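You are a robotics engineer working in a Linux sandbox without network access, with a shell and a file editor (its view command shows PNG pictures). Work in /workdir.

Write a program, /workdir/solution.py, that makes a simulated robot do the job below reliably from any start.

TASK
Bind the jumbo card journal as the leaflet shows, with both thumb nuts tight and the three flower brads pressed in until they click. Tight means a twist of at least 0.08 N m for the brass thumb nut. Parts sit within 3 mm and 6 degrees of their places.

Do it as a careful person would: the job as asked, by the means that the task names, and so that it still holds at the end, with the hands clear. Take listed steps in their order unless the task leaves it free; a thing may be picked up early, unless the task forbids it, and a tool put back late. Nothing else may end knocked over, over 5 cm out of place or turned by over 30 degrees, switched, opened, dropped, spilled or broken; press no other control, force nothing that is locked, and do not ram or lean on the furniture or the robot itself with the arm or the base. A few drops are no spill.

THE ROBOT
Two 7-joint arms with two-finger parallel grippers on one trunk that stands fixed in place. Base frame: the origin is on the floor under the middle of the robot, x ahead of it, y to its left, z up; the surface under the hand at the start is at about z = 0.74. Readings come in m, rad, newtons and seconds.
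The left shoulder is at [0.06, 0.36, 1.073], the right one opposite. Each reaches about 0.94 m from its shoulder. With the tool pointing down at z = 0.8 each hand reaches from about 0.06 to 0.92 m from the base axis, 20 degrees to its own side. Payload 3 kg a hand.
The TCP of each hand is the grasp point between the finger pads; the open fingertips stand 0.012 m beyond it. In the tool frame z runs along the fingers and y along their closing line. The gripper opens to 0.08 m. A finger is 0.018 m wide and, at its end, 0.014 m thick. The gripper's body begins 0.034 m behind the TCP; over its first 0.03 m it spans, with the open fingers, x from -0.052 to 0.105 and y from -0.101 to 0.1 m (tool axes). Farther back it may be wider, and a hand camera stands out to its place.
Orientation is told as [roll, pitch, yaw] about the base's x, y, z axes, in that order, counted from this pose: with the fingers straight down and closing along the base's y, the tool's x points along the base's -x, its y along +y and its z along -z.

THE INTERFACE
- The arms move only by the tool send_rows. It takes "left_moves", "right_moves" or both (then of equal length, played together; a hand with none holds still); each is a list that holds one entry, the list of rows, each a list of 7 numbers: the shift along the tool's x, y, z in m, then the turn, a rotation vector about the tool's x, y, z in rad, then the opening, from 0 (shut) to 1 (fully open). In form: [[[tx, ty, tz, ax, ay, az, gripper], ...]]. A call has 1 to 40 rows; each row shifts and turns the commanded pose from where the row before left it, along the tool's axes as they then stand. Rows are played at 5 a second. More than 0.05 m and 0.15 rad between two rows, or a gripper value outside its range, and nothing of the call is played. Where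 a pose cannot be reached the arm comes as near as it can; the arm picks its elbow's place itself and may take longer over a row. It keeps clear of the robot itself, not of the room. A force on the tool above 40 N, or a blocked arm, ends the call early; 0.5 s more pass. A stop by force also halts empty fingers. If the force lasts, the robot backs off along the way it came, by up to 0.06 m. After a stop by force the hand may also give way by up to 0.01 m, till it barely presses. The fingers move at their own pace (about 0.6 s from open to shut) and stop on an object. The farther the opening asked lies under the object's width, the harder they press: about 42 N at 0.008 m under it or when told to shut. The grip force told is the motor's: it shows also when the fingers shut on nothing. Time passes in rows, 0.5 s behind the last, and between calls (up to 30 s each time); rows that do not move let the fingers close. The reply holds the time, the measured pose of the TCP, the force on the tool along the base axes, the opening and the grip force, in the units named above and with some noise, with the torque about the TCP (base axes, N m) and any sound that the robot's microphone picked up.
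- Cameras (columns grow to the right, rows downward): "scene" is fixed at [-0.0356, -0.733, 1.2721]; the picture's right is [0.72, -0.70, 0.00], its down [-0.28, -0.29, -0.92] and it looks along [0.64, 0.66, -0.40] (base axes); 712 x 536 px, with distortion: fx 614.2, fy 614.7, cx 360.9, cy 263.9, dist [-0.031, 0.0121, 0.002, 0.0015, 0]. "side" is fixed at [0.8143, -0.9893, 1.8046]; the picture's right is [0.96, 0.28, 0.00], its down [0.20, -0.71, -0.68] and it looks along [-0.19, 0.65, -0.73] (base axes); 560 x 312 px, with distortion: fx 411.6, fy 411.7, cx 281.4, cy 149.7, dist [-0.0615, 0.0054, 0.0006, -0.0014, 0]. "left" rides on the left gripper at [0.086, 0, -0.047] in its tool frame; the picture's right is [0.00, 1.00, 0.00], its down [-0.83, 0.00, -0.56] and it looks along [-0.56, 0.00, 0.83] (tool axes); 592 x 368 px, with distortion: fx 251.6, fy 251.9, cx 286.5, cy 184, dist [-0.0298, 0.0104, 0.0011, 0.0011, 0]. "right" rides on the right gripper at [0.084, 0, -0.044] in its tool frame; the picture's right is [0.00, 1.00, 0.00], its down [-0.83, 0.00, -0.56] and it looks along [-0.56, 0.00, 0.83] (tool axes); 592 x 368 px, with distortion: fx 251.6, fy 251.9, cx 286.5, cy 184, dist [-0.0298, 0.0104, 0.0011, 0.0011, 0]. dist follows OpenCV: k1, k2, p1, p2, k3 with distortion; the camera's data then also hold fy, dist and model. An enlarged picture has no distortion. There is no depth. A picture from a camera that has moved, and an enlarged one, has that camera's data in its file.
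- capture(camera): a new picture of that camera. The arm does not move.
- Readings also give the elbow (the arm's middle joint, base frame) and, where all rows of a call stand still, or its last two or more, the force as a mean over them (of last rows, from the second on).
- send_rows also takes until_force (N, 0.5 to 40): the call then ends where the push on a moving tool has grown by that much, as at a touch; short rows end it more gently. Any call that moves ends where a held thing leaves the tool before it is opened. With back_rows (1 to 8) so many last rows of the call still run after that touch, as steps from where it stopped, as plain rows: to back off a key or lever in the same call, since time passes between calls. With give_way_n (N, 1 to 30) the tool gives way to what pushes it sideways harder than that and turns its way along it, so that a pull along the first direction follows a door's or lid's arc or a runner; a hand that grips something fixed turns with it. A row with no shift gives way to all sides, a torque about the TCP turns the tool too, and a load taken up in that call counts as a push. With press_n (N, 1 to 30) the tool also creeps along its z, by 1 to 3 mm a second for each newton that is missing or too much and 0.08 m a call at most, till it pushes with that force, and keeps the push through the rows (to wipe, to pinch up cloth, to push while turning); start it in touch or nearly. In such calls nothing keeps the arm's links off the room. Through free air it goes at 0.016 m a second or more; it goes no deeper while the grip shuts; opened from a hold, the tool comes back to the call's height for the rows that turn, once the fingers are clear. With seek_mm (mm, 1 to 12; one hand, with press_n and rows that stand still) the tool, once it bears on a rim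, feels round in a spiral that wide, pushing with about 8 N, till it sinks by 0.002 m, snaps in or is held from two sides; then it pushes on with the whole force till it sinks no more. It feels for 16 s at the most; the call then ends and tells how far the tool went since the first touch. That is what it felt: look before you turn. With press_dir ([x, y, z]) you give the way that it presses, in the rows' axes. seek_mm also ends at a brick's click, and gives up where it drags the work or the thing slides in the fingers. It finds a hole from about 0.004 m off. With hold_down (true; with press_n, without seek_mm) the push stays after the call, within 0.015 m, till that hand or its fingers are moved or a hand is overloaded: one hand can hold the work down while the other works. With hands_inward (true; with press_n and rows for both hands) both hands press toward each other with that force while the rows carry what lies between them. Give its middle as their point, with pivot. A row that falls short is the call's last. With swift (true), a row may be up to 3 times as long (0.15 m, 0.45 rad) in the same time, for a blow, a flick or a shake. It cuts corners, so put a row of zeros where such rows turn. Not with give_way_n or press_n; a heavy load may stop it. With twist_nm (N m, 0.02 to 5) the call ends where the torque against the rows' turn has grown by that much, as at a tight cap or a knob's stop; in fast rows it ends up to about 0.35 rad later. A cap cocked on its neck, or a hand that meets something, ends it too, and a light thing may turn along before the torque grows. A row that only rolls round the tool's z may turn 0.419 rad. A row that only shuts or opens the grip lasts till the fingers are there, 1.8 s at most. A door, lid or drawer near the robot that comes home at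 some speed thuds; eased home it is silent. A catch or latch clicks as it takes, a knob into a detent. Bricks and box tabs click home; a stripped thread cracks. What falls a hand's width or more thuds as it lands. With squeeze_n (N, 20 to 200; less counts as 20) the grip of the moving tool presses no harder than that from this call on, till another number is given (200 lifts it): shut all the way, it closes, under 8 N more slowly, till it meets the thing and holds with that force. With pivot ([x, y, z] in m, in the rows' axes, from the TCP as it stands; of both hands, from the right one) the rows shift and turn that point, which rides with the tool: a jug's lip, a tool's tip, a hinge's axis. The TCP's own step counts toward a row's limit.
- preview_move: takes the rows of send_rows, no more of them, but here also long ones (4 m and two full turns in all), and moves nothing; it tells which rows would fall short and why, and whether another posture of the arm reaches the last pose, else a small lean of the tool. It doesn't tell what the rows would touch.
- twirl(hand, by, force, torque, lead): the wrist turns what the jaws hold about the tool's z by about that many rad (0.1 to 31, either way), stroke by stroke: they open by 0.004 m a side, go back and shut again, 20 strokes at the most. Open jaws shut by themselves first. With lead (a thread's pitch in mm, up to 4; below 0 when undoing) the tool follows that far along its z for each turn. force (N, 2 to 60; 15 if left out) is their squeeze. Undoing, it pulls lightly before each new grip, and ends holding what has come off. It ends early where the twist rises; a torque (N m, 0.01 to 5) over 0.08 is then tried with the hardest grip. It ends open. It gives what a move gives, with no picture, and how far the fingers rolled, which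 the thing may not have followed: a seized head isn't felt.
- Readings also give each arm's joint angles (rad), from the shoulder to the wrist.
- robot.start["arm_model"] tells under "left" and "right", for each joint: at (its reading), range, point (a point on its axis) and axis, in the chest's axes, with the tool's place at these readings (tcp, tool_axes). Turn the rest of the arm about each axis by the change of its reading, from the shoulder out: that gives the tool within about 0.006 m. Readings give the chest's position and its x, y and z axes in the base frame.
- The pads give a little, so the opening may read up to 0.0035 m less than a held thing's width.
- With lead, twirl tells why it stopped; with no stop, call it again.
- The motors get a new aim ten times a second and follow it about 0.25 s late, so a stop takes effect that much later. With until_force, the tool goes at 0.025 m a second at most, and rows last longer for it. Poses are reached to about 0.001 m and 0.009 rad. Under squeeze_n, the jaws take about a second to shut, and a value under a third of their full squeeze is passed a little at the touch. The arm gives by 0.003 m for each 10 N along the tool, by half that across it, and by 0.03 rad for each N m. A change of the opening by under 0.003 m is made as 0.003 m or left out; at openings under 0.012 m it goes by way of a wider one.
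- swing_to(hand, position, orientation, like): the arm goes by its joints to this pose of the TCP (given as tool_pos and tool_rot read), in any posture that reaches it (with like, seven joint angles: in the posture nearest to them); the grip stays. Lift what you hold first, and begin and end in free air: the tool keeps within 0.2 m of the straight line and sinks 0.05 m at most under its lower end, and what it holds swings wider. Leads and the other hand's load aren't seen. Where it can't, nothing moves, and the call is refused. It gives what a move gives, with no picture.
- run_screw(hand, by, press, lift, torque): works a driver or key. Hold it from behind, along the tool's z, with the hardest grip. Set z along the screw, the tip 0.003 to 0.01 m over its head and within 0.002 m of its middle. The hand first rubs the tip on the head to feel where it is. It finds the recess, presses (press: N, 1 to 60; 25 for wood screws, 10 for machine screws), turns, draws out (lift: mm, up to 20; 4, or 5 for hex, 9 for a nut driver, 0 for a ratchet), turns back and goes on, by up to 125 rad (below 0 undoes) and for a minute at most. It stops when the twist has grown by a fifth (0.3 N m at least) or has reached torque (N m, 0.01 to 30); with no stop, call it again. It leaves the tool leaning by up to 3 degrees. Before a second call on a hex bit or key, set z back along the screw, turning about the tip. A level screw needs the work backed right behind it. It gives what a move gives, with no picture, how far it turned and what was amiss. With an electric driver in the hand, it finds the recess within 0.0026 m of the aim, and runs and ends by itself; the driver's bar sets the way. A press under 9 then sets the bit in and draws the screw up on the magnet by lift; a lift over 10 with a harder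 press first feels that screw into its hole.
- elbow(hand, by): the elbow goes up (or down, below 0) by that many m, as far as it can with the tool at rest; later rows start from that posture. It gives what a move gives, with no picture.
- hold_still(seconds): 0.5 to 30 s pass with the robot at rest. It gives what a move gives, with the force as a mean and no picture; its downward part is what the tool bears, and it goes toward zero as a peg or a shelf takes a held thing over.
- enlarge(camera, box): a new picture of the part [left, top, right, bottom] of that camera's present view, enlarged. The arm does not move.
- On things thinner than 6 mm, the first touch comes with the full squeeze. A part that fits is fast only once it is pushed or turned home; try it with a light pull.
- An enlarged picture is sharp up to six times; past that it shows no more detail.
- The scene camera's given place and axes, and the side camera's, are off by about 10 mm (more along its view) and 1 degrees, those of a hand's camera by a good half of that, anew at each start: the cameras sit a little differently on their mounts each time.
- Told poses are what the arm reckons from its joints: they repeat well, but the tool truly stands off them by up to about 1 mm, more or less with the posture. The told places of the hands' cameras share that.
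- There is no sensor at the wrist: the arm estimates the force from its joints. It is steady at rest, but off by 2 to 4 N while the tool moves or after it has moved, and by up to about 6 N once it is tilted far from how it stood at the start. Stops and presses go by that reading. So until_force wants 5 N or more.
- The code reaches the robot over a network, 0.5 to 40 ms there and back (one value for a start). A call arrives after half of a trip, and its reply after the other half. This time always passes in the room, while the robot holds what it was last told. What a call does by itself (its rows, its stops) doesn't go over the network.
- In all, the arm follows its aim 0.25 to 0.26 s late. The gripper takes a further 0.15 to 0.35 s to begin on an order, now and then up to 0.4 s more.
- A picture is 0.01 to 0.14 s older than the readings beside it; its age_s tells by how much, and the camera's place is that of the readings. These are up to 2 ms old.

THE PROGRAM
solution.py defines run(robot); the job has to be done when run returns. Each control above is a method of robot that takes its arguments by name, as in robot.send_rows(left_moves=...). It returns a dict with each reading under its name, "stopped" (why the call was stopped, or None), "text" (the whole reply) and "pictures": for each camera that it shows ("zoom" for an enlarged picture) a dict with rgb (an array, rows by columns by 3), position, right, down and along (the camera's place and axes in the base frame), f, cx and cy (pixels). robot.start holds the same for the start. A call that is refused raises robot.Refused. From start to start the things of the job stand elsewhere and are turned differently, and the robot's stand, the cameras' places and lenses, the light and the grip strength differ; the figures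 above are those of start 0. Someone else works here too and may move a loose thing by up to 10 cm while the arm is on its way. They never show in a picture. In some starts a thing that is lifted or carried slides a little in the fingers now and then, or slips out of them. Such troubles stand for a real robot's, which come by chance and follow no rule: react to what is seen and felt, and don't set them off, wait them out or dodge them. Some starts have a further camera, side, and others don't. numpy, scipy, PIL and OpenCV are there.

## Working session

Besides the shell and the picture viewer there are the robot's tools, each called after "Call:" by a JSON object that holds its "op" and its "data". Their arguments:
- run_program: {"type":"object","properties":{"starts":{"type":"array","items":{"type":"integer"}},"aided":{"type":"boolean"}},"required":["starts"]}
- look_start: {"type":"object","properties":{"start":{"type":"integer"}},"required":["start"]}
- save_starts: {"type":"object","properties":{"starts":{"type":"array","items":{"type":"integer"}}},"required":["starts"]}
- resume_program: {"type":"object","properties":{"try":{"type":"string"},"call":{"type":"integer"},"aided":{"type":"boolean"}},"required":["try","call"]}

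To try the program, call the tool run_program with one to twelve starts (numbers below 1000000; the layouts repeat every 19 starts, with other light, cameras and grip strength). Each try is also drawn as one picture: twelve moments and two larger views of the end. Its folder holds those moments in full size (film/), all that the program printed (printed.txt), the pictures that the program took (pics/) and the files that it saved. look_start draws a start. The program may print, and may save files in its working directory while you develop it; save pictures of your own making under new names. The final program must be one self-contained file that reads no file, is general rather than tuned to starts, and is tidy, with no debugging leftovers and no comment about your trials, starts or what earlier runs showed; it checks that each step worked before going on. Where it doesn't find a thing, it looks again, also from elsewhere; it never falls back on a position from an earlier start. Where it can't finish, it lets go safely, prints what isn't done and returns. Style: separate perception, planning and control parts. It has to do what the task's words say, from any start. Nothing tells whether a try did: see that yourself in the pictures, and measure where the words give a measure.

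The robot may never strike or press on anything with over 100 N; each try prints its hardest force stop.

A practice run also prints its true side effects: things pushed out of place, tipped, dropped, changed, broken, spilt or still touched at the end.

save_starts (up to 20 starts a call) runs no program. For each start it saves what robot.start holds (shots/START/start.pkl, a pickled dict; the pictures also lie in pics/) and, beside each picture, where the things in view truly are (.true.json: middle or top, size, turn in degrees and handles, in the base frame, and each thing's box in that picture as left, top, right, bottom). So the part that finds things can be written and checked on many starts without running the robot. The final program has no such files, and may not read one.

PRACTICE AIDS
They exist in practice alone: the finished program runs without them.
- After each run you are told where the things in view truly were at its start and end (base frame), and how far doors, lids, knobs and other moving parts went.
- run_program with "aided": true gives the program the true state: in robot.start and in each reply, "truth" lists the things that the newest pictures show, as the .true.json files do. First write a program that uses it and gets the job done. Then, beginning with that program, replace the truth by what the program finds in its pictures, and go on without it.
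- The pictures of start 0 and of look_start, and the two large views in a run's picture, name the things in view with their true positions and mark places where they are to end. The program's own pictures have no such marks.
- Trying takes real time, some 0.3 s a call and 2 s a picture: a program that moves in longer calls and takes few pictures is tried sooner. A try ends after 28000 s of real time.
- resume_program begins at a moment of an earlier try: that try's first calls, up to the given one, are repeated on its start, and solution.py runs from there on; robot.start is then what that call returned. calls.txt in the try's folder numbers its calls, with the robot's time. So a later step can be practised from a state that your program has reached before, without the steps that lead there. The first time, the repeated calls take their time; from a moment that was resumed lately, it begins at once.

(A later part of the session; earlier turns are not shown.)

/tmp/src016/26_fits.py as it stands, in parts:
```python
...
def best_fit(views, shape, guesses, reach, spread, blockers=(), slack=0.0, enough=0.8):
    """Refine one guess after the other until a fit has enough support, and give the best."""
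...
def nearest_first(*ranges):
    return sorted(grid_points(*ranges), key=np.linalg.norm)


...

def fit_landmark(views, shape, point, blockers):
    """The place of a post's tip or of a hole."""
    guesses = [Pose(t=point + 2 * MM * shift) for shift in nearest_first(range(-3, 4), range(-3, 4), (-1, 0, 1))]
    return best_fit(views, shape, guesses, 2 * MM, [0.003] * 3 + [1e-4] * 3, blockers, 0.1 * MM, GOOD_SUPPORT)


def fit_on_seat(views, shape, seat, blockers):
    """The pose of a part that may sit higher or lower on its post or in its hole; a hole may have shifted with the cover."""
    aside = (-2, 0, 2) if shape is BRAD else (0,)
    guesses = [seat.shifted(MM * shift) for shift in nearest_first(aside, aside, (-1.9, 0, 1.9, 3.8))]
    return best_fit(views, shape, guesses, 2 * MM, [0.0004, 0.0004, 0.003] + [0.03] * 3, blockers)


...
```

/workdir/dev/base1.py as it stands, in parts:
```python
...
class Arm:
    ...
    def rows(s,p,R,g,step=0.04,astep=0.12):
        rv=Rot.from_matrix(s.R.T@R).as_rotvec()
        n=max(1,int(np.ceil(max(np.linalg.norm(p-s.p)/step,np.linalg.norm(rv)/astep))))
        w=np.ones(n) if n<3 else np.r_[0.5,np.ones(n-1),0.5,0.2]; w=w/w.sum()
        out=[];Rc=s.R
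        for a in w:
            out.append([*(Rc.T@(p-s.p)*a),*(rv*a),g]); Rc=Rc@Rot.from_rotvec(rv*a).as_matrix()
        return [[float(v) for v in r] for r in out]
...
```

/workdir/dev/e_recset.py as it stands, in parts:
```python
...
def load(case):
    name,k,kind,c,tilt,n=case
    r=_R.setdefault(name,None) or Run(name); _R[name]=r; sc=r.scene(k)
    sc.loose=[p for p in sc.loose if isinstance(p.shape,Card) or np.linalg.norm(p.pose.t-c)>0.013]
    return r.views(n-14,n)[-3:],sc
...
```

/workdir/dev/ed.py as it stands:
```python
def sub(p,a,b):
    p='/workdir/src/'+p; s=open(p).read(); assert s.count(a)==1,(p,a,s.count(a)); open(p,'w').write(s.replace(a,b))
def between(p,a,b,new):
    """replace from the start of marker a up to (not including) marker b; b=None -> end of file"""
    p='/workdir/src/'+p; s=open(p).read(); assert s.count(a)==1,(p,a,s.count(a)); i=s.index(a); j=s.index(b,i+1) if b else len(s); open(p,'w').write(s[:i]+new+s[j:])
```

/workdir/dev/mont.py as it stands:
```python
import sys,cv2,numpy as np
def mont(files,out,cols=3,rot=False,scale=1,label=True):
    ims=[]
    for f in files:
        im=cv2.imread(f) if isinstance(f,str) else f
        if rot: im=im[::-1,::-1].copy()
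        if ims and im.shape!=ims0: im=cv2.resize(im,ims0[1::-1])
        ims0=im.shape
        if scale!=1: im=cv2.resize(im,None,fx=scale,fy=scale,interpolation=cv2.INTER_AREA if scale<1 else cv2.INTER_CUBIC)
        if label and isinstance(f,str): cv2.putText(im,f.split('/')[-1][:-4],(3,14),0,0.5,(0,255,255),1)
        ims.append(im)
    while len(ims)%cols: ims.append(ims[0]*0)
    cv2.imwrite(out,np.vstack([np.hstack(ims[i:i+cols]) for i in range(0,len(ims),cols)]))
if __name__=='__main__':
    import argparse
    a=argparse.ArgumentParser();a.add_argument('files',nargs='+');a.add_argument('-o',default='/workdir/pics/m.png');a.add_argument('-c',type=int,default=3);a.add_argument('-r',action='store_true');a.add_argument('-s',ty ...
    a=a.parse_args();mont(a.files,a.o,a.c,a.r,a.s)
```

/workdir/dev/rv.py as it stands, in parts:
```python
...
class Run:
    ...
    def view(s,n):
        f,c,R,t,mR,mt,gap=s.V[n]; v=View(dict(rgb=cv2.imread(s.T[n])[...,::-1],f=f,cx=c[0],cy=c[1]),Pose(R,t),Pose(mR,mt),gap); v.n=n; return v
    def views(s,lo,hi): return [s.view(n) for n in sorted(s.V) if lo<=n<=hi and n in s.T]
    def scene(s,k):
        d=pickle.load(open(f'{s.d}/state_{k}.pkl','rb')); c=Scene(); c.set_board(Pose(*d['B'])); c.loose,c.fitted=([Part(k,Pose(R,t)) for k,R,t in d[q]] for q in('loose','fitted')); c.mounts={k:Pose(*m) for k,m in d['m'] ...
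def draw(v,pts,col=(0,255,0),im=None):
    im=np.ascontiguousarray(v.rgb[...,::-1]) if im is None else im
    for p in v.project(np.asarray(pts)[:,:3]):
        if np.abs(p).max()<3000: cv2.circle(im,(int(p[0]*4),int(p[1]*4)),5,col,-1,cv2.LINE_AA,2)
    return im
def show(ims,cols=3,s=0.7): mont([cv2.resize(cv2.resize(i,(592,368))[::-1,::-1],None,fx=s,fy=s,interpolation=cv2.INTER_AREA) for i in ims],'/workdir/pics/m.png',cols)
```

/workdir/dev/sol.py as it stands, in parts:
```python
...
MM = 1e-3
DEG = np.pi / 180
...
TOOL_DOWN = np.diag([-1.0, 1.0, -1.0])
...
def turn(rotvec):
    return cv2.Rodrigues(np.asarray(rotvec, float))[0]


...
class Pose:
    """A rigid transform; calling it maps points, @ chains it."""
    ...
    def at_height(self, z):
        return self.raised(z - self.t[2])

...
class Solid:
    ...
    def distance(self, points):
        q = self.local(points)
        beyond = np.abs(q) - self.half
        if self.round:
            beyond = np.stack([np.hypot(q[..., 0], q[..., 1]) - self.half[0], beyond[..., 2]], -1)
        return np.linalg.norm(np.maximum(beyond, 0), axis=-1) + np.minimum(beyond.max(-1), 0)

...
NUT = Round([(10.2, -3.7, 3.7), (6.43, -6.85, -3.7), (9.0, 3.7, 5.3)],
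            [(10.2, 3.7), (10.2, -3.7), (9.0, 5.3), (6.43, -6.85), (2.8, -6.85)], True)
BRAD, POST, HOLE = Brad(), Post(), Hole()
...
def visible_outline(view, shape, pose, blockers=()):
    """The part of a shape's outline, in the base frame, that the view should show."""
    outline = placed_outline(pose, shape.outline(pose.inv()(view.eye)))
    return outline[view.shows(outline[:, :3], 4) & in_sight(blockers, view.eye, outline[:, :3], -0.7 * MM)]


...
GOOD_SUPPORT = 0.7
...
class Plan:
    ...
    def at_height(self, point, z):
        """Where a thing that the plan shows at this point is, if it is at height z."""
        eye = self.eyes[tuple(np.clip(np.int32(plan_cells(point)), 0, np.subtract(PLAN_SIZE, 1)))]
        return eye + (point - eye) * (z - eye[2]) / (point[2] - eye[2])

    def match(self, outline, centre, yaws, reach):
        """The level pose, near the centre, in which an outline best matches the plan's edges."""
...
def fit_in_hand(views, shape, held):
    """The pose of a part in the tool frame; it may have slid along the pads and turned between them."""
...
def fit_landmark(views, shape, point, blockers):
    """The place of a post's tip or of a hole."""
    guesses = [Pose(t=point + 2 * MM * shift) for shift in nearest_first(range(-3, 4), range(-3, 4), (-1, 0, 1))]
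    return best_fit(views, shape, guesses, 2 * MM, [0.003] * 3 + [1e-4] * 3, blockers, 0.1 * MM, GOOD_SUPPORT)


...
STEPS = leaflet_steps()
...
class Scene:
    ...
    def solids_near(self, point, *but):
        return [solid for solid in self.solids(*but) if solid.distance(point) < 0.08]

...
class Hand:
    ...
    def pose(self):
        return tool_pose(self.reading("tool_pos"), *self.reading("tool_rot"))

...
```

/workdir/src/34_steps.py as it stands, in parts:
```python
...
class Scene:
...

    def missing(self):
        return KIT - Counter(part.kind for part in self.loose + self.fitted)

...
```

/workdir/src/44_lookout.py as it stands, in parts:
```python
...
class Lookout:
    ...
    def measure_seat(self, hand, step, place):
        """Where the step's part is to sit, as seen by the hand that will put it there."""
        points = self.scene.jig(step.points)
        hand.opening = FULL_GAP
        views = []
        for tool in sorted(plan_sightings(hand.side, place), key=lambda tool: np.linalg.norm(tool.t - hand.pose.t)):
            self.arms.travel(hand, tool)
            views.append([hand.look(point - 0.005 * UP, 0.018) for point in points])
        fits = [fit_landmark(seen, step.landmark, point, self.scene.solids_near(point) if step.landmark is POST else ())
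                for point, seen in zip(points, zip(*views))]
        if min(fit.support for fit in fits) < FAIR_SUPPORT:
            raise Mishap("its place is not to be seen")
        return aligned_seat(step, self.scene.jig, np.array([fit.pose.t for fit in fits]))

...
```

```bash
cd /workdir; cat dev/spy.py dev/log.py dev/e_post.py dev/rv.py dev/build.sh dev/ed.py dev/py
```

```text
# ---- development logging
_T0=_time.time(); _R=[None]; _KEEP=[]
def _now(): r=_R[0]; return f"@{r.n} t{r.last.get('time_s',0):.0f} w{(_time.time()-_T0)/60:.1f}"
def _ang(p): return (tool_angles(p)/DEG).round().astype(int)
def _tilt(p): return round(angle_between(p.axis,UP)/DEG,1)
def _wrap(owner,name,before=None,after=None):
    f=owner[name] if isinstance(owner,dict) else getattr(owner,name)
    def g(*a,**k):
        if before: before(*a,**k)
        r=f(*a,**k)
        if after: after(r,*a,**k)
        return r
    if isinstance(owner,dict): owner[name]=g
    else: setattr(owner,name,g)
_G=globals(); _VIEWS={}
def _v(r,v,picture,tool,mount,gap): v.n=_R[0].n; _VIEWS[v.n]=(v.f,v.centre,tool.R,tool.t,mount.R,mount.t,gap)
_wrap(View,'__init__',after=_v)
def _f(fit): return f's{fit.support:.2f}/{fit.count} @{_R[0].n}'
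_wrap(_G,'calibrate_mount',after=lambda r,v:L('mount',mm(r.pose.t),_f(r)))
_wrap(_G,'recognise',after=lambda r,v,c,b:L(' found',r and r.kind,(r.pose.t if r else c).round(3),r and _tilt(r.pose),'@%d'%_R[0].n))
_wrap(Plan,'find_card',after=lambda r,p,k,h:L(' card',k,r.pose.t.round(3),round(r.pose.yaw/DEG),_tilt(r.pose),_f(r)))
_wrap(_G,'fit_lying_card',after=lambda r,v,p,b,*a:L('  lying',mm(r.pose.t-p.pose.t),_tilt(r.pose),_f(r)))
_wrap(_G,'fit_below',after=lambda r,v,p,b:L('  below',mm(r.pose.t-p.pose.t),_f(r)))
_wrap(_G,'fit_in_hand',after=lambda r,v,s,h:L('  inhand',mm(r.pose.t),'d',mm(r.pose.t-h.t),(h.R@rotation_between(h,r.pose)/DEG).round(1),_f(r)))
_wrap(_G,'fit_landmark',after=lambda r,v,s,p,b:L('  mark',mm(r.pose.t-p),_f(r)))
_wrap(_G,'fit_on_seat',after=lambda r,v,s,p,b:L('  seat',mm(r.pose.t-p.t),'z',round(r.pose.t[2]*1e3,1),_tilt(r.pose),_f(r)))
_wrap(Lookout,'survey',before=lambda s,st:L('SURVEY',_now()))
_wrap(Handling,'lower',after=lambda r,s,p:L('  lower',r,mm(s.hand.pose.t-p[-1].t),s.hand.reading('contact_force'),'gap',round(s.hand.gap*1e3,1)))
_wrap(Hand,'shut',after=lambda r,h,q:L('  shut',round(h.gap*1e3,1),mm(h.pose.t-h.aim.t)))
_wrap(Hand,'wind',after=lambda r,h,*a:L('  wind',_now(),mm(h.pose.t-h.aim.t)))
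_wrap(Hand,'move',after=lambda r,h,*a,**k:k.get('until_force',0)>20 and L('  press',mm(h.pose.t-a[-1].t),h.push))
_wrap(Job,'carry_out',before=lambda j,st,t:L(' try',t.part.pose.t.round(3),_tilt(t.part.pose),'LR'[t.grasp.side<0],'final' if t.final else 'stage',_ang(t.grasp.tool),_ang(t.place),f'c{t.cost:.1f}',_now()))
def _save(j,name):
    P=lambda ps:[(p.kind,p.pose.R,p.pose.t) for p in ps]; s=j.scene
    pickle.dump(dict(n=_R[0].n,m={k:(h.mount.R,h.mount.t) for k,h in j.arms.hands.items()},B=(s.board.R,s.board.t),loose=P(s.loose),fitted=P(s.fitted)),open(name,'wb')); pickle.dump(_VIEWS,open('views.pkl','wb'))
def _load(j,name):
    d=pickle.load(open(name,'rb')); s=j.scene; s.set_board(Pose(*d['B'])); s.loose,s.fitted=([Part(k,Pose(R,t)) for k,R,t in d[q]] for q in('loose','fitted'))
    for k,h in j.arms.hands.items(): h.mount=Pose(*d['m'][k])
def _step(j,st): n=len(j.scene.fitted); _save(j,f'state_{n}.pkl'); L('STEP',n,st.kind,_now())
_wrap(Job,'do_step',before=_step)
_H=[None]
_wrap(Hand,'send',before=lambda h,*a,**k:_H.__setitem__(0,h))
_wrap(Job,'square_up',before=lambda j:(_save(j,'state_20.pkl'),L('SQUARE',_now())))
_wrap(_G,'straighten_cover',before=lambda a,s,t:L('  straighten',mm(s.t-t.t),(s.yaw-t.yaw)/DEG,_now()))
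_wrap(Likeness,'guesses',after=lambda r,l,v:L('  guesses',len(r),r and r[0].t.round(3),r and _tilt(r[0])))
def _mishap(s,*a): L('  MISHAP',*a,_now(),*([mm(h.pose.t-h.aim.t),h.reading('contact_force'),h.reading('joint angles')] if (h:=_H[0]) and ('met' in a[0] or 'arrive' in a[0] or 'stopped' in a[0]) else [])); Exception.__init__(s,*a)
Mishap.__init__=_mishap
_run=run
def run(robot):
    _R[0]=Spy(robot)
    try: _run(_R[0])
    except Exception: L('CRASH',traceback.format_exc()); print('CRASH')
    L('END',_now()); pickle.dump(_VIEWS,open('views.pkl','wb'))
import pickle,time as _time,traceback
LOGF=None
def L(*a):
    print(*[np.round(x,4).tolist() if isinstance(x,np.ndarray) else round(float(x),3) if isinstance(x,(float,np.floating)) else x for x in a],file=LOGF,flush=True)
def mm(v): return (np.asarray(v)*1e3).round(2)
class Spy:
    def __init__(s,robot):
        global LOGF
        LOGF=open('log.txt','w'); s.r=robot; s.n=0; s.seen=set(); s.tf=open('truth.txt','w'); s.last=robot.start; s.truth=robot.start.get('truth')
    def __getattr__(s,k):
        f=getattr(s.r,k)
        if k in('start','Refused'): return f
        def g(**kw):
            s.n+=1; r=f(**kw)
            if r.get('truth'):
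                s.truth=r['truth']
                for e in s.truth:
                    key=(tuple(e.get('centre') or ()),e.get('tilt'),e.get('yaw'))
                    if key not in s.seen: s.seen.add(key); print(s.n,e.get('name'),*key,file=s.tf,flush=True)
            if k not in('enlarge','capture','preview_move'):
                extra={q:v for q,v in r.items() if not q.startswith(('left','right','chest','stopped in')) and q not in('text','pictures','truth','time_s','stops so far') and v}
                if extra or k!='send_rows': L('   #',s.n,k,{q:v for q,v in kw.items() if 'moves' not in q},str(extra)[:125])
                s.last=r
            return r
        return g
from rv import *
ims=[]
for name,n in (('017_start57',856),('017_start50',792)):
    r=Run(name); sc=r.scene(15); vs=r.views(n-12,n)[-3:]; p=sc.jig(STEPS[15].points)[0]; b=sc.solids_near(p)
    f=fit_landmark(vs,POST,p,b); ims+=[draw(v,visible_outline(v,POST,f.pose,b)) for v in vs]
    F=sorted((best_fit(vs,POST,[Pose(t=p+MM*s)],1*MM,[0.003]*3+[1e-4]*3,b,0.1*MM) for s in grid_points((-1.5,0,1.5),(-1.5,0,1.5),(-1,0,1))),key=lambda f:-f.support)
    print(((f.pose.t-p)*1e3).round(2),round(f.support,2),'best',((F[0].pose.t-p)*1e3).round(2),round(F[0].support,2),F[0].count)
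show(ims,3,0.65)
"""load views and scenes of a logged run"""
import sys,pickle,glob; sys.path.insert(0,'/workdir/dev')
from sol import *
from pic import table
from mont import mont
class Run:
    def __init__(s,name):
        s.d=glob.glob('/workdir/runs/'+name)[0]; s.T,s.calls=table(s.d); s.V=pickle.load(open(s.d+'/views.pkl','rb'))
    def view(s,n):
        f,c,R,t,mR,mt,gap=s.V[n]; v=View(dict(rgb=cv2.imread(s.T[n])[...,::-1],f=f,cx=c[0],cy=c[1]),Pose(R,t),Pose(mR,mt),gap); v.n=n; return v
    def views(s,lo,hi): return [s.view(n) for n in sorted(s.V) if lo<=n<=hi and n in s.T]
    def scene(s,k):
        d=pickle.load(open(f'{s.d}/state_{k}.pkl','rb')); c=Scene(); c.set_board(Pose(*d['B'])); c.loose,c.fitted=([Part(k,Pose(R,t)) for k,R,t in d[q]] for q in('loose','fitted')); c.mounts={k:Pose(*m) for k,m in d['m'].items()}; return c
def draw(v,pts,col=(0,255,0),im=None):
    im=np.ascontiguousarray(v.rgb[...,::-1]) if im is None else im
    for p in v.project(np.asarray(pts)[:,:3]):
        if np.abs(p).max()<3000: cv2.circle(im,(int(p[0]*4),int(p[1]*4)),5,col,-1,cv2.LINE_AA,2)
    return im
def show(ims,cols=3,s=0.7): mont([cv2.resize(cv2.resize(i,(592,368))[::-1,::-1],None,fx=s,fy=s,interpolation=cv2.INTER_AREA) for i in ims],'/workdir/pics/m.png',cols)
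#!/bin/bash
cd /workdir; cat src/*.py > dev/sol.py; cat src/*.py "$@" > solution.py; python3 -c "import ast;ast.parse(open('solution.py').read())"
def sub(p,a,b):
    p='/workdir/src/'+p; s=open(p).read(); assert s.count(a)==1,(p,a,s.count(a)); open(p,'w').write(s.replace(a,b))
def between(p,a,b,new):
    """replace from the start of marker a up to (not including) marker b; b=None -> end of file"""
    p='/workdir/src/'+p; s=open(p).read(); assert s.count(a)==1,(p,a,s.count(a)); i=s.index(a); j=s.index(b,i+1) if b else len(s); open(p,'w').write(s[:i]+new+s[j:])
#!/bin/bash
cd /workdir; OMP_NUM_THREADS=1 PYTHONPATH=/workdir/dev:$PYTHONPATH exec python3 "$@"
```

```bash
cd /workdir; ls runs | awk -F_ '{print $1}' | uniq -c; grep -n "landmark" runs/017_start57/log.txt | head -40; du -sh runs; df -h . | tail -1
```

```text
      1 002
      1 003
      1 004
      6 005
      4 006
     10 007
      9 008
      3 009
     12 010
      1 011
      1 012
      1 013
      1 014
     12 015
     12 016
     12 017
6.0G	runs
/dev/vda        252G  7.6G   74G  10% /
```

```bash
cd /workdir; cat > dev/e_marks.py <<'EOF'
"""refit all post measurements of logged runs"""
from rv import *
import re,time,os
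def marks(name):
    k=None; out=[]; last=None
    for l in open(f'/workdir/runs/{name}/log.txt'):
        if l.startswith('STEP'): k=int(l.split()[1])
        m=re.match(r'\s+mark \[(.*)\] s([\d.]+)/(\d+) @(\d+)',l)
        if m and k is not None and k<17:
            n=int(m[4]); i=int(n==last); last=n; out.append((k,i,n,np.array(eval(m[1])),float(m[2]),int(m[3])))
    return out
if __name__=='__main__':
  for d in sorted(glob.glob('/workdir/runs/'+sys.argv[1]))[int(sys.argv[2])::2]:
    name=os.path.basename(d); r=Run(name); rows=[]
    for k,i,n,off,s,c in marks(name):
        if k<int(sys.argv[3]): continue
        sc=r.scene(k); pts=sc.jig(STEPS[k].points); m=len(pts); vs=r.views(n-30,n)[-3*m:][i::m]; p=pts[i]
        t=time.time(); f=fit_landmark(vs,POST,p,[b for b in sc.solids_near(p) if b.distance(p)>3*MM]); t=time.time()-t
        rows.append((k,i,off,s,c,(f.pose.t-p)*1e3,f.support,f.count,t))
    pickle.dump(rows,open(f'/tmp/marks_{name}.pkl','wb'))
    A=np.array([np.r_[x[2],x[3],x[5],x[6],x[8]] for x in rows])
    print(name,'old z',A[:,2].min().round(1),A[:,2].max().round(1),'s',A[:,3].min(),'new z',A[:,6].min().round(1),A[:,6].max().round(1),'s',np.percentile(A[:,7],[0,10,50]).round(2),'dxy',np.abs(A[:,:2]-A[:,4:6]).max().round(2),'t',A[:,8].mean().round(1),A[:,8].max().round(1),flush=True)
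EOF
(dev/py dev/e_marks.py '017*' 0 0 > /tmp/a0 & dev/py dev/e_marks.py '017*' 1 0 > /tmp/a1; wait); cat /tmp/a0 /tmp/a1
```

```text
017_start39 old z -0.9 0.3 s 0.77 new z -0.9 0.3 s [0.72 0.8  0.87] dxy 0.18 t 0.1 0.2
017_start42 old z -4.0 0.2 s 0.61 new z -3.6 2.2 s [0.68 0.71 0.81] dxy 0.84 t 0.4 7.2
017_start46 old z -0.9 0.2 s 0.78 new z -0.9 0.2 s [0.78 0.83 0.88] dxy 0.01 t 0.1 0.1
017_start50 old z -3.1 3.4 s 0.06 new z -3.5 3.2 s [0.05 0.14 0.86] dxy 9.75 t 3.3 10.1
017_start56 old z -1.0 0.4 s 0.75 new z -1.0 0.4 s [0.75 0.85 0.9 ] dxy 0.03 t 0.1 0.1
017_start64 old z -0.3 0.9 s 0.83 new z -0.3 1.0 s [0.87 0.88 0.91] dxy 0.09 t 0.0 0.1
017_start41 old z -0.1 1.1 s 0.82 new z -0.1 1.1 s [0.82 0.87 0.9 ] dxy 0.01 t 0.1 0.1
017_start43 old z -0.6 0.5 s 0.71 new z -0.6 0.5 s [0.71 0.84 0.9 ] dxy 0.05 t 0.1 0.2
017_start47 old z 0.1 1.4 s 0.76 new z 0.1 1.3 s [0.74 0.83 0.91] dxy 0.05 t 0.1 0.1
017_start51 old z -0.6 1.1 s 0.83 new z -0.4 1.1 s [0.83 0.88 0.91] dxy 0.19 t 0.1 0.1
017_start57 old z -4.1 2.5 s 0.1 new z -4.1 2.5 s [0.1  0.14 0.88] dxy 0.32 t 3.4 10.1
017_start73 old z -0.5 1.2 s 0.73 new z -0.5 1.1 s [0.73 0.84 0.9 ] dxy 0.01 t 0.0 0.1
```

```bash
cd /workdir; cat > /tmp/p.py <<'EOF'
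from ed import *
between('26_fits.py','def fit_landmark','def fit_on_seat','''def fit_landmark(views, shape, point, blockers):
    """The place of a post's tip or of a hole; a post's flanks fit at any height, so several heights are compared."""
    spread = [0.003] * 3 + [1e-4] * 3
    guesses = [Pose(t=point + 2 * MM * shift) for shift in nearest_first(range(-3, 4), range(-3, 4), (-1, 0, 1))]
    rough = best_fit(views, shape, guesses, 2 * MM, spread, blockers, 0.1 * MM, GOOD_SUPPORT)
    heights = [rough.pose.at_height(point[2] + rise * MM) for rise in (0, -1, 1, -2, 2)]
    return best_fit(views, shape, [rough.pose] + heights, MM, spread, blockers, 0.1 * MM, 1.0)


''')
sub('44_lookout.py','''        fits = [fit_landmark(seen, step.landmark, point, self.scene.solids_near(point) if step.landmark is POST else ())
''','''        fits = [fit_landmark(seen, step.landmark, point, self.scene.solids_round_tip(point) if step.landmark is POST else ())
''')
sub('34_steps.py','''    def missing(self):''','''    def solids_round_tip(self, tip):
        """What may hide a post's end, which the post itself does not."""
        return [solid for solid in self.solids_near(tip) if solid.distance(tip) > 3 * MM]

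    def missing(self):''')
EOF
dev/py /tmp/p.py; dev/build.sh dev/log.py dev/spy.py
sed -i 's/if k<int(sys.argv\[3\]): continue/if k<int(sys.argv[3]) or s<0.5: continue/' dev/e_marks.py
(dev/py dev/e_marks.py '01[567]*' 0 0 > /tmp/a0 2>&1 & dev/py dev/e_marks.py '01[567]*' 1 0 > /tmp/a1 2>&1; wait); cat /tmp/a0 /tmp/a1
```

```text
015_start20 old z -0.1 0.9 s 0.78 new z -0.1 0.7 s [0.86 0.88 0.9 ] dxy 0.16 t 0.4 0.5
015_start23 old z -0.4 0.8 s 0.71 new z -0.4 0.7 s [0.8  0.87 0.92] dxy 0.13 t 0.4 0.8
015_start25 old z -0.5 0.7 s 0.74 new z -0.5 0.4 s [0.77 0.78 0.89] dxy 0.09 t 0.3 0.4
015_start27 old z -2.2 1.0 s 0.73 new z 0.1 1.0 s [0.81 0.87 0.92] dxy 1.22 t 0.5 0.7
015_start29 old z -4.0 1.4 s 0.71 new z -3.9 1.2 s [0.73 0.76 0.91] dxy 0.4 t 0.4 0.7
015_start34 old z -1.1 1.7 s 0.74 new z -1.3 1.3 s [0.75 0.87 0.91] dxy 0.49 t 0.5 0.8
016_start21 old z -0.2 1.2 s 0.85 new z -0.1 1.5 s [0.86 0.87 0.9 ] dxy 0.08 t 0.4 0.5
016_start31 old z -0.2 0.7 s 0.89 new z -0.2 0.8 s [0.89 0.89 0.93] dxy 0.03 t 0.4 0.4
016_start36 old z -0.6 0.8 s 0.85 new z -0.6 1.1 s [0.88 0.89 0.91] dxy 0.05 t 0.4 0.5
016_start38 old z -1.1 1.2 s 0.82 new z -0.9 1.2 s [0.8  0.87 0.9 ] dxy 0.05 t 0.3 0.4
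016_start45 old z -0.6 0.5 s 0.82 new z -0.6 0.5 s [0.82 0.86 0.91] dxy 0.04 t 0.4 0.5
016_start53 old z 0.5 1.9 s 0.75 new z -1.9 1.8 s [0.8  0.82 0.88] dxy 0.54 t 0.4 0.5
017_start39 old z -0.9 0.3 s 0.77 new z -0.9 0.0 s [0.72 0.85 0.89] dxy 0.18 t 0.4 0.6
017_start42 old z -4.0 0.2 s 0.61 new z -3.9 0.3 s [0.66 0.71 0.81] dxy 0.84 t 0.8 8.4
017_start46 old z -0.9 0.2 s 0.78 new z -1.0 0.2 s [0.84 0.85 0.89] dxy 0.07 t 0.4 0.5
017_start50 old z -3.1 0.4 s 0.71 new z -2.0 0.6 s [0.85 0.87 0.91] dxy 0.07 t 0.4 0.7
017_start56 old z -1.0 0.4 s 0.75 new z -1.1 0.5 s [0.86 0.88 0.9 ] dxy 0.04 t 0.4 0.5
017_start64 old z -0.3 0.9 s 0.83 new z -2.0 1.0 s [0.87 0.88 0.91] dxy 0.11 t 0.4 0.5
015_start22 old z -0.8 0.5 s 0.77 new z -0.8 0.5 s [0.84 0.85 0.91] dxy 0.11 t 0.3 0.4
015_start24 old z -0.4 0.4 s 0.74 new z -0.6 0.2 s [0.85 0.89 0.9 ] dxy 0.15 t 0.5 0.7
015_start26 old z 0.2 2.0 s 0.76 new z 0.1 2.2 s [0.8  0.87 0.91] dxy 0.88 t 0.3 0.4
015_start28 old z -0.6 0.9 s 0.78 new z -0.6 0.9 s [0.67 0.88 0.92] dxy 0.18 t 0.3 0.5
015_start32 old z -1.8 0.7 s 0.7 new z -0.5 0.7 s [0.84 0.88 0.91] dxy 1.05 t 0.4 0.6
015_start35 old z 0.0 0.8 s 0.75 new z -0.2 0.7 s [0.88 0.88 0.93] dxy 0.51 t 1.7 1.8
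016_start30 old z -0.3 0.5 s 0.82 new z -0.5 0.5 s [0.82 0.88 0.91] dxy 0.09 t 0.4 0.5
016_start33 old z 0.1 0.9 s 0.87 new z -0.0 0.9 s [0.87 0.89 0.92] dxy 0.05 t 0.4 0.5
016_start37 old z -0.2 1.0 s 0.85 new z -2.1 1.0 s [0.79 0.87 0.9 ] dxy 0.05 t 0.3 0.4
016_start44 old z -0.3 1.4 s 0.75 new z -2.3 1.4 s [0.67 0.85 0.91] dxy 0.13 t 0.4 0.5
016_start48 old z -0.1 2.3 s 0.71 new z -0.7 3.6 s [0.46 0.83 0.9 ] dxy 0.77 t 0.6 6.8
016_start54 old z -0.3 0.6 s 0.87 new z -0.3 0.6 s [0.88 0.91 0.92] dxy 0.07 t 0.3 0.4
017_start41 old z -0.1 1.1 s 0.82 new z -0.1 1.0 s [0.78 0.86 0.9 ] dxy 0.22 t 0.4 0.5
017_start43 old z -0.6 0.5 s 0.71 new z -0.9 0.3 s [0.84 0.87 0.9 ] dxy 0.05 t 0.4 0.6
017_start47 old z 0.1 1.4 s 0.76 new z -0.9 1.5 s [0.74 0.82 0.91] dxy 0.21 t 0.4 0.5
017_start51 old z -0.6 1.1 s 0.83 new z -0.2 1.2 s [0.86 0.88 0.91] dxy 0.25 t 0.4 0.5
017_start57 old z -1.8 1.0 s 0.7 new z -1.0 1.0 s [0.81 0.87 0.9 ] dxy 0.32 t 0.5 0.8
017_start73 old z -0.5 1.2 s 0.73 new z -0.6 1.2 s [0.78 0.86 0.91] dxy 0.09 t 0.3 0.5
```

```bash
cd /workdir; cat > /tmp/q.py <<'EOF'
import pickle,glob,numpy as np
Z=[]
for f in sorted(glob.glob('/tmp/marks_*.pkl')):
    rows=pickle.load(open(f,'rb')); med=np.median([r[5][2] for r in rows]); Z.append(med)
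    for k,i,off,s,c,new,ns,nc,t in rows:
        if abs(new[2]-med)>1.2 or abs(off[2]-med)>1.2: print(f[11:-4],k,i,'med',round(med,1),off,s,c,new.round(1),round(ns,2),nc)
print(np.round(Z,1))
EOF
python3 /tmp/q.py
```

```text
015_start26 8 0 med 0.6 [-2.12 -0.65  1.98] 0.89 139 [-2.3 -0.6  2.2] 0.88 180
015_start26 8 1 med 0.6 [-1.02 -1.09  1.82] 0.77 194 [-1.9 -1.8  0.2] 0.8 216
015_start27 5 1 med 0.5 [-1.12  1.56 -2.23] 0.73 101 [0.  2.8 0.1] 0.96 171
015_start29 5 1 med 0.3 [-1.92  1.   -1.58] 0.87 105 [-1.7  1.1 -1.2] 0.73 157
015_start29 8 0 med 0.3 [-0.86  2.79 -4.01] 0.88 116 [-0.8  2.7 -3.9] 0.79 169
015_start29 14 0 med 0.3 [-0.33  1.78 -1.35] 0.71 98 [-0.4  1.8  0.8] 0.86 144
015_start29 14 1 med 0.3 [-0.08  1.93 -1.6 ] 0.74 118 [-0.2  1.7  0.4] 0.94 144
015_start32 7 0 med 0.1 [ 0.15  1.13 -1.81] 0.7 153 [-0.2  2.2 -0.4] 0.91 216
015_start34 9 0 med 0.6 [-0.35  2.01  0.7 ] 0.89 165 [-0.4  2.  -1.3] 0.91 202
015_start34 13 0 med 0.6 [-0.54  1.75 -1.07] 0.8 113 [-0.6  1.9 -0.1] 0.9 168
015_start34 14 0 med 0.6 [-2.18  0.31 -0.38] 0.74 132 [-2.3  0.3 -0.9] 0.75 144
016_start21 2 0 med 0.2 [0.26 0.04 1.15] 0.9 216 [0.2 0.1 1.5] 0.89 216
016_start37 8 1 med 0.2 [-0.48 -0.34  0.32] 0.89 216 [-0.5 -0.4 -2.1] 0.79 216
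016_start38 0 0 med -0.1 [ 1.12 -0.69 -1.07] 0.84 162 [ 1.1 -0.7  1.1] 0.9 216
016_start38 3 0 med -0.1 [ 0.61 -0.44  1.15] 0.89 192 [ 0.6 -0.4  1.2] 0.88 216
016_start44 14 0 med 0.2 [ 0.19 -0.64 -0.3 ] 0.83 144 [ 0.2 -0.5 -2.3] 0.67 144
016_start48 5 0 med 0.2 [-1.65  0.93  2.27] 0.71 164 [-2.4  1.6  3.6] 0.46 162
016_start48 10 0 med 0.2 [-1.52 -1.11  2.32] 0.72 195 [-1.5 -1.1 -0.2] 0.91 216
016_start53 4 0 med 1.0 [-0.39 -0.33  1.04] 0.86 214 [-0.4 -0.3 -1.9] 0.89 206
016_start53 10 0 med 1.0 [ 0.38 -0.83  0.54] 0.9 185 [ 0.4 -0.9 -1.8] 0.88 198
016_start53 14 0 med 1.0 [-0.13 -0.55  0.91] 0.9 144 [-0.1 -0.5 -1.9] 0.96 144
017_start42 5 0 med -0.3 [ 1.17 -0.01 -0.37] 0.76 189 [ 1.3  0.  -2. ] 0.83 208
017_start42 5 1 med -0.3 [ 1.37  1.42 -3.96] 0.84 134 [ 1.4  1.4 -3.9] 0.78 216
017_start42 7 0 med -0.3 [ 0.47  0.49 -0.11] 0.78 204 [ 0.5  0.5 -2.1] 0.78 216
017_start42 8 1 med -0.3 [ 1.26 -1.3   0.21] 0.75 208 [ 1.3 -1.3 -2. ] 0.81 202
017_start47 5 0 med 0.6 [-0.16  0.59  1.24] 0.91 189 [-0.4  0.7 -0.9] 0.83 202
017_start50 14 0 med 0.0 [ 1.31  0.36 -1.29] 0.87 144 [ 1.3  0.4 -1.3] 0.89 144
017_start50 15 0 med 0.0 [ 1.29  0.24 -3.1 ] 0.78 69 [ 1.2  0.2 -2. ] 0.85 132
017_start57 0 0 med 0.5 [ 1.68 -0.54 -1.82] 0.82 161 [ 1.7 -0.6  0.6] 0.89 216
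017_start57 2 0 med 0.5 [ 0.28 -1.1  -0.21] 0.88 180 [ 0.3 -1.1 -0.9] 0.91 216
017_start57 5 0 med 0.5 [ 0.75 -1.03 -0.96] 0.9 191 [ 0.7 -1.  -1. ] 0.9 216
017_start57 11 0 med 0.5 [ 0.35 -0.45 -0.28] 0.88 180 [ 0.4 -0.5 -0.9] 0.87 174
017_start57 14 0 med 0.5 [ 1.65 -0.77 -1.2 ] 0.7 104 [ 1.9 -0.6  0.7] 0.81 144
017_start57 15 0 med 0.5 [ 1.57 -0.65 -1.72] 0.71 95 [ 1.4 -0.6  1. ] 0.88 144
017_start64 5 0 med -0.0 [-0.38 -0.04  0.88] 0.91 207 [-0.4 -0.1 -2. ] 0.91 199
[ 0.2  0.   0.1 -0.1  0.1  0.6  0.5  0.   0.3  0.1  0.6  0.1  0.2  0.1
  0.3  0.4  0.   0.2 -0.1  0.2 -0.   0.2  1.   0.3 -0.4  0.3 -0.3 -0.2
 -0.5  0.6  0.   0.2 -0.3  0.5 -0.   0.1]
```

```bash
cd /workdir; for f in runs/01[67]*/log.txt; do awk '/^STEP/{k=$2} /mark/ && k>=17 {printf "%s%s%s %s | ", $2,$3,$4,$5}' $f; echo; done | cut -c1-200
```

```text
[-0.59,0.66,0.03] s1.00/84 | [-1.11,0.39,0.2] s1.00/84 | [-0.03,0.5,-0.02] s1.00/84 | 
[-0.81,0.19,-0.28] s1.00/84 | [-0.35,0.74,-0.28] s0.95/84 | [0.41,0.77,-0.25] s1.00/84 | 

[-0.42,-0.39,0.59] s1.00/84 | [-0.27,0.2,0.16] s1.00/84 | [0.83,0.25,0.07] s0.99/84 | 
[0.47,0.65,0.27] s1.00/84 | [1.36,1.01,0.3] s1.00/84 | [1.76,0.32,-0.43] s1.00/84 | 


[1.64,0.93,-0.12] s0.80/84 | [1.8,0.78,-0.63] s1.00/84 | [2.76,-0.34,-0.84] s1.00/84 | 
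[0.96,-0.18,-0.31] s1.00/84 | [0.99,-0.05,0.05] s1.00/84 | [1.1,0.13,-0.32] s1.00/84 | 
[-0.53,-0.69,0.28] s1.00/84 | [-1.78,-1.75,-0.43] s0.80/84 | [-0.28,-1.61,-0.48] s1.00/84 | 
[0.08,-1.1,0.99] s1.00/84 | [0.07,-0.61,1.03] s0.77/84 | [0.56,-1.81,0.87] s1.00/84 | 

[0.89,-0.19,-0.23] s1.00/84 | [1.93,0.07,-0.45] s1.00/84 | [2.21,0.21,-0.74] s1.00/84 | 
[-0.82,0.43,-0.05] s1.00/84 | [-0.54,0.16,0.07] s1.00/84 | [0.92,0.18,-0.58] s1.00/84 | 
[2.68,-1.31,-0.95] s0.69/84 | [1.18,0.05,-0.09] s1.00/84 | 
[0.48,-0.56,-0.39] s1.00/84 | [-0.31,0.0,-0.77] s1.00/84 | [0.42,0.28,-0.92] s1.00/84 | 
[0.41,-0.34,-0.42] s1.00/84 | [1.68,-0.59,-0.52] s1.00/84 | [1.61,-0.7,-0.58] s1.00/84 | [2.27,0.11,-1.02] s1.00/84 | 
[0.02,0.93,0.1] s0.93/84 | [0.2,1.69,-0.17] s1.00/84 | [0.44,0.93,-0.48] s1.00/84 | 

[0.74,1.23,-0.0] s1.00/84 | [0.57,0.94,0.08] s1.00/84 | [0.68,0.87,-0.24] s1.00/84 | [0.78,1.14,-0.83] s1.00/84 | 
[0.44,-0.3,-0.49] s1.00/84 | [1.69,-0.19,-0.75] s1.00/84 | [2.49,-0.5,-1.43] s1.00/84 | 

[-0.15,0.44,-0.14] s1.00/84 | [0.61,0.39,-0.53] s1.00/84 | [1.8,0.12,-0.61] s1.00/84 | 
[0.55,0.16,-0.04] s1.00/84 | [1.0,0.18,0.29] s1.00/84 | [1.35,0.25,-0.16] s1.00/84 | [1.44,0.09,-0.22] s1.00/84 | 
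```

```bash
cd /workdir; for s in 57 43 41; do awk '/^STEP/{k=$2} k==15' runs/017_start$s/log.txt | head -32 | cut -c1-190; echo; done
```

```text
STEP 15 nut @846 t893 w23.1
 try [0.815, -0.365, 0.757] 0.9 R final [-1, 0, 106] [0, 0, 31] c0.7 @846 t893 w23.1
  mark [1.57, -0.65, -1.72] s0.71/95 @856
  below [-1.09, 0.55, 0.26] s0.97/103 @859
  shut 19.7 [0.26, -0.05, 0.12]
  inhand [-0.54, 0.11, 7.03] d [-0.54, 0.11, 0.28] [-0.3, -0.7, -0.0] s0.99/81 @866
  inhand [-0.21, 0.02, 6.79] d [0.33, -0.09, -0.23] [-0.2, -0.2, -0.0] s0.95/79 @868
  lower False [-0.2, 0.1, 1.77] [-0.9, -0.2, 3.0] gap 18.9
  lower False [-0.1, -0.5, 1.87] [-2.4, -1.5, 1.8] gap 18.9
  inhand [-1.29, 0.03, 6.91] d [-1.08, 0.01, 0.12] [0.1, -5.9, -0.0] s0.95/73 @874
  inhand [-1.1, 0.02, 6.82] d [0.19, -0.01, -0.1] [0.1, -0.9, 0.0] s0.97/73 @878
  inhand [-1.2, 0.02, 6.87] d [-0.1, 0.01, 0.06] [-0.0, -0.5, 0.0] s0.96/73 @880
   # 881 send_rows {'until_force': 11.0} {'stopped': "stopped in row 14 (right hand): the force on the tool changed by as much as was asked; the commanded pose now li
  lower False [0.38, 0.42, 6.9] [-0.6, -1.3, 0.5] gap 18.9
  lower False [1.28, 0.82, 6.7] [0.9, -2.5, 8.7] gap 18.9
  inhand [-1.23, 0.02, 6.87] d [-0.03, -0.01, -0.0] [0.1, -1.1, 0.0] s0.94/73 @886
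  inhand [-1.28, 0.03, 6.9] d [-0.04, 0.01, 0.03] [0.0, -0.1, 0.0] s0.95/73 @888
   # 889 send_rows {'until_force': 11.0} {'stopped': "stopped in row 14 (right hand): the force on the tool changed by as much as was asked; the commanded pose now li
  lower False [0.92, 0.35, 6.95] [-1.0, -1.9, 0.2] gap 18.9
   # 890 send_rows {'until_force': 11.0} {'stopped': "stopped in row 26 (right hand): the force on the tool changed by as much as was asked; the commanded pose now li
  lower False [1.52, 0.35, 6.75] [-0.7, 0.0, 1.4] gap 18.9
  MISHAP it does not go into its place @891 t964 w35.3
   # 893 send_rows {} {'stopped': 'stopped in row 20 (right hand): the force on the tool passed its limit at 56 N (the readings are from after the 
  MISHAP the hand was stopped on its way @893 t970 w37.1 [6.58, 3.22, 8.23] [2.7, 0.7, 2.3] [0.665, 0.522, 0.033, 2.035, -0.07, 0.726, 0.047]
 found None [0.498, 0.002, 0.747] None @905
SURVEY @905 t982 w38.4
 found None [0.505, -0.005, 0.747] None @956
 found None [0.533, -0.003, 0.747] None @966
 found None [0.493, -0.097, 0.747] None @976
 found brad [0.531, -0.137, 0.748] 38.5 @986
 found None [0.494, 0.028, 0.747] None @997
 found None [0.42, -0.045, 0.747] None @1007

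STEP 15 nut @757 t816 w22.1
 try [0.752, -0.264, 0.756] 0.2 R final [0, -14, 45] [0, -14, 30] c4.4 @757 t816 w22.1
  mark [-0.7, -0.8, 0.26] s0.71/144 @767
  below [-0.14, 0.22, 0.26] s0.95/103 @770
  shut 19.0 [0.15, 0.02, 1.26]
  inhand [-0.92, 0.05, 10.82] d [-0.92, 0.05, 1.82] [-0.8, -0.5, 0.1] s0.88/84 @776
  inhand [-1.16, -0.02, 11.03] d [-0.24, -0.08, 0.22] [0.1, 0.2, -0.0] s0.88/85 @778
  lower True [0.83, -0.56, 1.23] [0.4, 0.9, 3.2] gap 19.0
  inhand [-0.67, 0.02, 10.64] d [0.49, 0.04, -0.4] [-0.2, -0.3, 0.0] s0.91/84 @780
  lower False [0.93, -0.56, 2.23] [0.0, 0.3, 4.7] gap 19.0
  inhand [1.76, 0.08, 8.41] d [2.43, 0.06, -2.23] [0.1, -2.3, -0.0] s0.85/82 @786
  inhand [-0.49, 0.15, 10.41] d [-2.26, 0.07, 2.0] [-0.1, 1.8, 0.0] s0.87/83 @788
  inhand [-1.1, 0.01, 10.96] d [-0.6, -0.14, 0.55] [0.0, 0.7, -0.0] s0.86/84 @790
  lower True [0.14, -0.11, 1.08] [-0.1, 0.5, 2.4] gap 19.0
  inhand [1.34, 0.06, 8.83] d [2.44, 0.04, -2.13] [0.6, -2.0, -0.1] s0.88/82 @792
  inhand [-0.8, 0.04, 10.72] d [-2.14, -0.01, 1.89] [-0.6, 1.9, 0.0] s0.90/84 @796
  inhand [-1.13, -0.0, 11.0] d [-0.33, -0.04, 0.28] [0.3, 0.2, -0.0] s0.88/85 @798
  lower True [0.76, -0.04, 1.15] [0.3, 0.5, 2.5] gap 19.0
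  inhand [-0.94, 0.0, 10.85] d [0.19, 0.0, -0.15] [-0.2, -0.1, 0.0] s0.89/84 @800
  lower False [0.76, 0.06, 2.05] [-0.7, -0.3, 4.1] gap 19.0
  MISHAP it does not go into its place @802 t886 w27.1
  lower True [-0.03, 0.56, -0.17] [0.5, -1.6, 1.1] gap 19.0
 found nut [0.489, 0.05, 0.747] 0.3 @823
 try [0.489, 0.05, 0.747] 0.3 L final [0, 0, -90] [0, 0, -30] c0.2 @823 t912 w27.6
  mark [0.33, -0.62, -0.22] s0.88/144 @834
  below [-0.4, -0.48, -0.01] s0.91/103 @837
  shut 19.0 [0.68, -0.44, -0.14]
  inhand [0.54, -0.09, 7.21] d [0.54, -0.09, -0.29] [0.0, -0.6, 0.0] s0.98/77 @843
  inhand [0.55, -0.09, 7.2] d [0.01, 0.0, -0.02] [0.1, -0.1, 0.0] s0.97/76 @845
  lower True [0.05, -0.21, -0.33] [1.1, 0.2, -1.5] gap 19.0
  inhand [0.69, -0.07, 7.11] d [0.13, 0.02, -0.08] [-0.2, -0.2, -0.0] s0.97/76 @847
  lower True [0.15, -0.21, 0.37] [0.8, 0.4, -0.6] gap 19.0

STEP 15 nut @866 t937 w24.0
 try [0.819, -0.356, 0.756] 0.3 R final [0, 0, 15] [0, 0, 30] c0.7 @866 t937 w24.0
  mark [-0.67, 0.19, 0.02] s0.89/144 @877
  below [0.09, -0.51, 0.02] s0.96/101 @881
  shut 19.7 [0.66, 0.13, -0.7]
  inhand [-0.2, -0.06, 6.97] d [-0.2, -0.06, -0.53] [0.1, -0.4, 0.0] s0.95/82 @888
  inhand [0.17, -0.1, 6.88] d [0.37, -0.04, -0.09] [0.0, 0.6, 0.0] s0.95/84 @890
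  lower True [0.65, -0.23, 0.25] [-1.3, 1.2, 1.1] gap 19.7
  inhand [0.13, -0.07, 6.88] d [-0.04, 0.02, 0.0] [-0.1, -0.0, -0.0] s0.93/82 @892
  lower True [0.45, -0.03, 0.05] [-0.9, 1.6, 1.6] gap 19.7
  seat [0.19, -0.09, 0.31] z 819.0 0.2 s0.93/101 @896
  seat [0.04, -0.26, 0.06] z 819.0 0.2 s0.93/102 @900
  wind @902 t984 w27.4 [0.26, -0.09, 0.46]
  wind @903 t990 w28.4 [0.26, 0.11, 0.36]
  wind @904 t997 w29.5 [-0.04, -0.29, 0.86]
  wind @905 t1003 w30.6 [0.36, 0.01, 0.46]
  wind @906 t1010 w31.7 [-0.04, 0.71, 0.56]
  seat [0.22, -0.31, -3.08] z 816.0 0.1 s0.95/106 @909
  wind @911 t1019 w32.7 [0.66, 0.41, 0.24]
  wind @912 t1026 w33.9 [0.46, 0.21, 0.74]
  seat [0.02, -0.07, -0.8] z 815.2 0.1 s0.93/107 @915
  wind @917 t1034 w34.9 [0.46, -0.29, -0.16]
  seat [-0.09, 0.1, -0.87] z 814.3 0.2 s0.89/106 @920
   # 922 twirl {'hand': 'right', 'by': 9.42477796076938, 'lead': 0.8, 'torque': 0.15} {'stopped': 'the twist at the wrist rose to the torque asked for', 'fingers rolled': 2.705, 'strokes': 3
  seat [0.37, -0.36, -0.11] z 814.2 0.4 s0.88/106 @924
```

```bash
cd /workdir
cat > /tmp/q.py <<'EOF'
from rv import *
import re
r=Run('017_start43'); ims=[]
for n in (776,780,786,792,800):
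    v=r.view(n); held=Pose(turn((0,-14*DEG,0))@TOOL_DOWN,np.array([-0.8,0,10.7])*MM)
    out=[]
    for sgn in (1,-1):
        held=Pose(turn((0,sgn*14*DEG,0))@TOOL_DOWN,np.array([-0.8,0,10.7])*MM)
        f=best_fit([v],NUT,[held],1.8*MM,[0.002, 0.0005, 0.002, 0.03, 0.12, 0.02]); g=fit_in_hand([v],NUT,held)
        out.append((f.support,f,g))
    _,f,g=max(out,key=lambda x:x[0])
    print(n,(f.pose.t*1e3).round(1),round(f.support,2),(g.pose.t*1e3).round(1),round(g.support,2))
    if n in(786,792): ims+=[draw(v,visible_outline(v,NUT,q.pose)) for q in (f,g)]
show(ims,2,1.0)
EOF
dev/py /tmp/q.py
```

```text
776 [-1.   0.1 10.8] 0.88 [1.3 0.  8.8] 0.89
780 [-0.4  0.2 10.5] 0.93 [-0.4  0.2 10.5] 0.93
786 [-0.9  0.1 10.8] 0.86 [-0.9  0.1 10.8] 0.86
792 [-0.3  0.2 10.3] 0.84 [-0.7  0.1 10.6] 0.89
800 [-0.9  0.  10.8] 0.88 [-0.9  0.  10.8] 0.88
```

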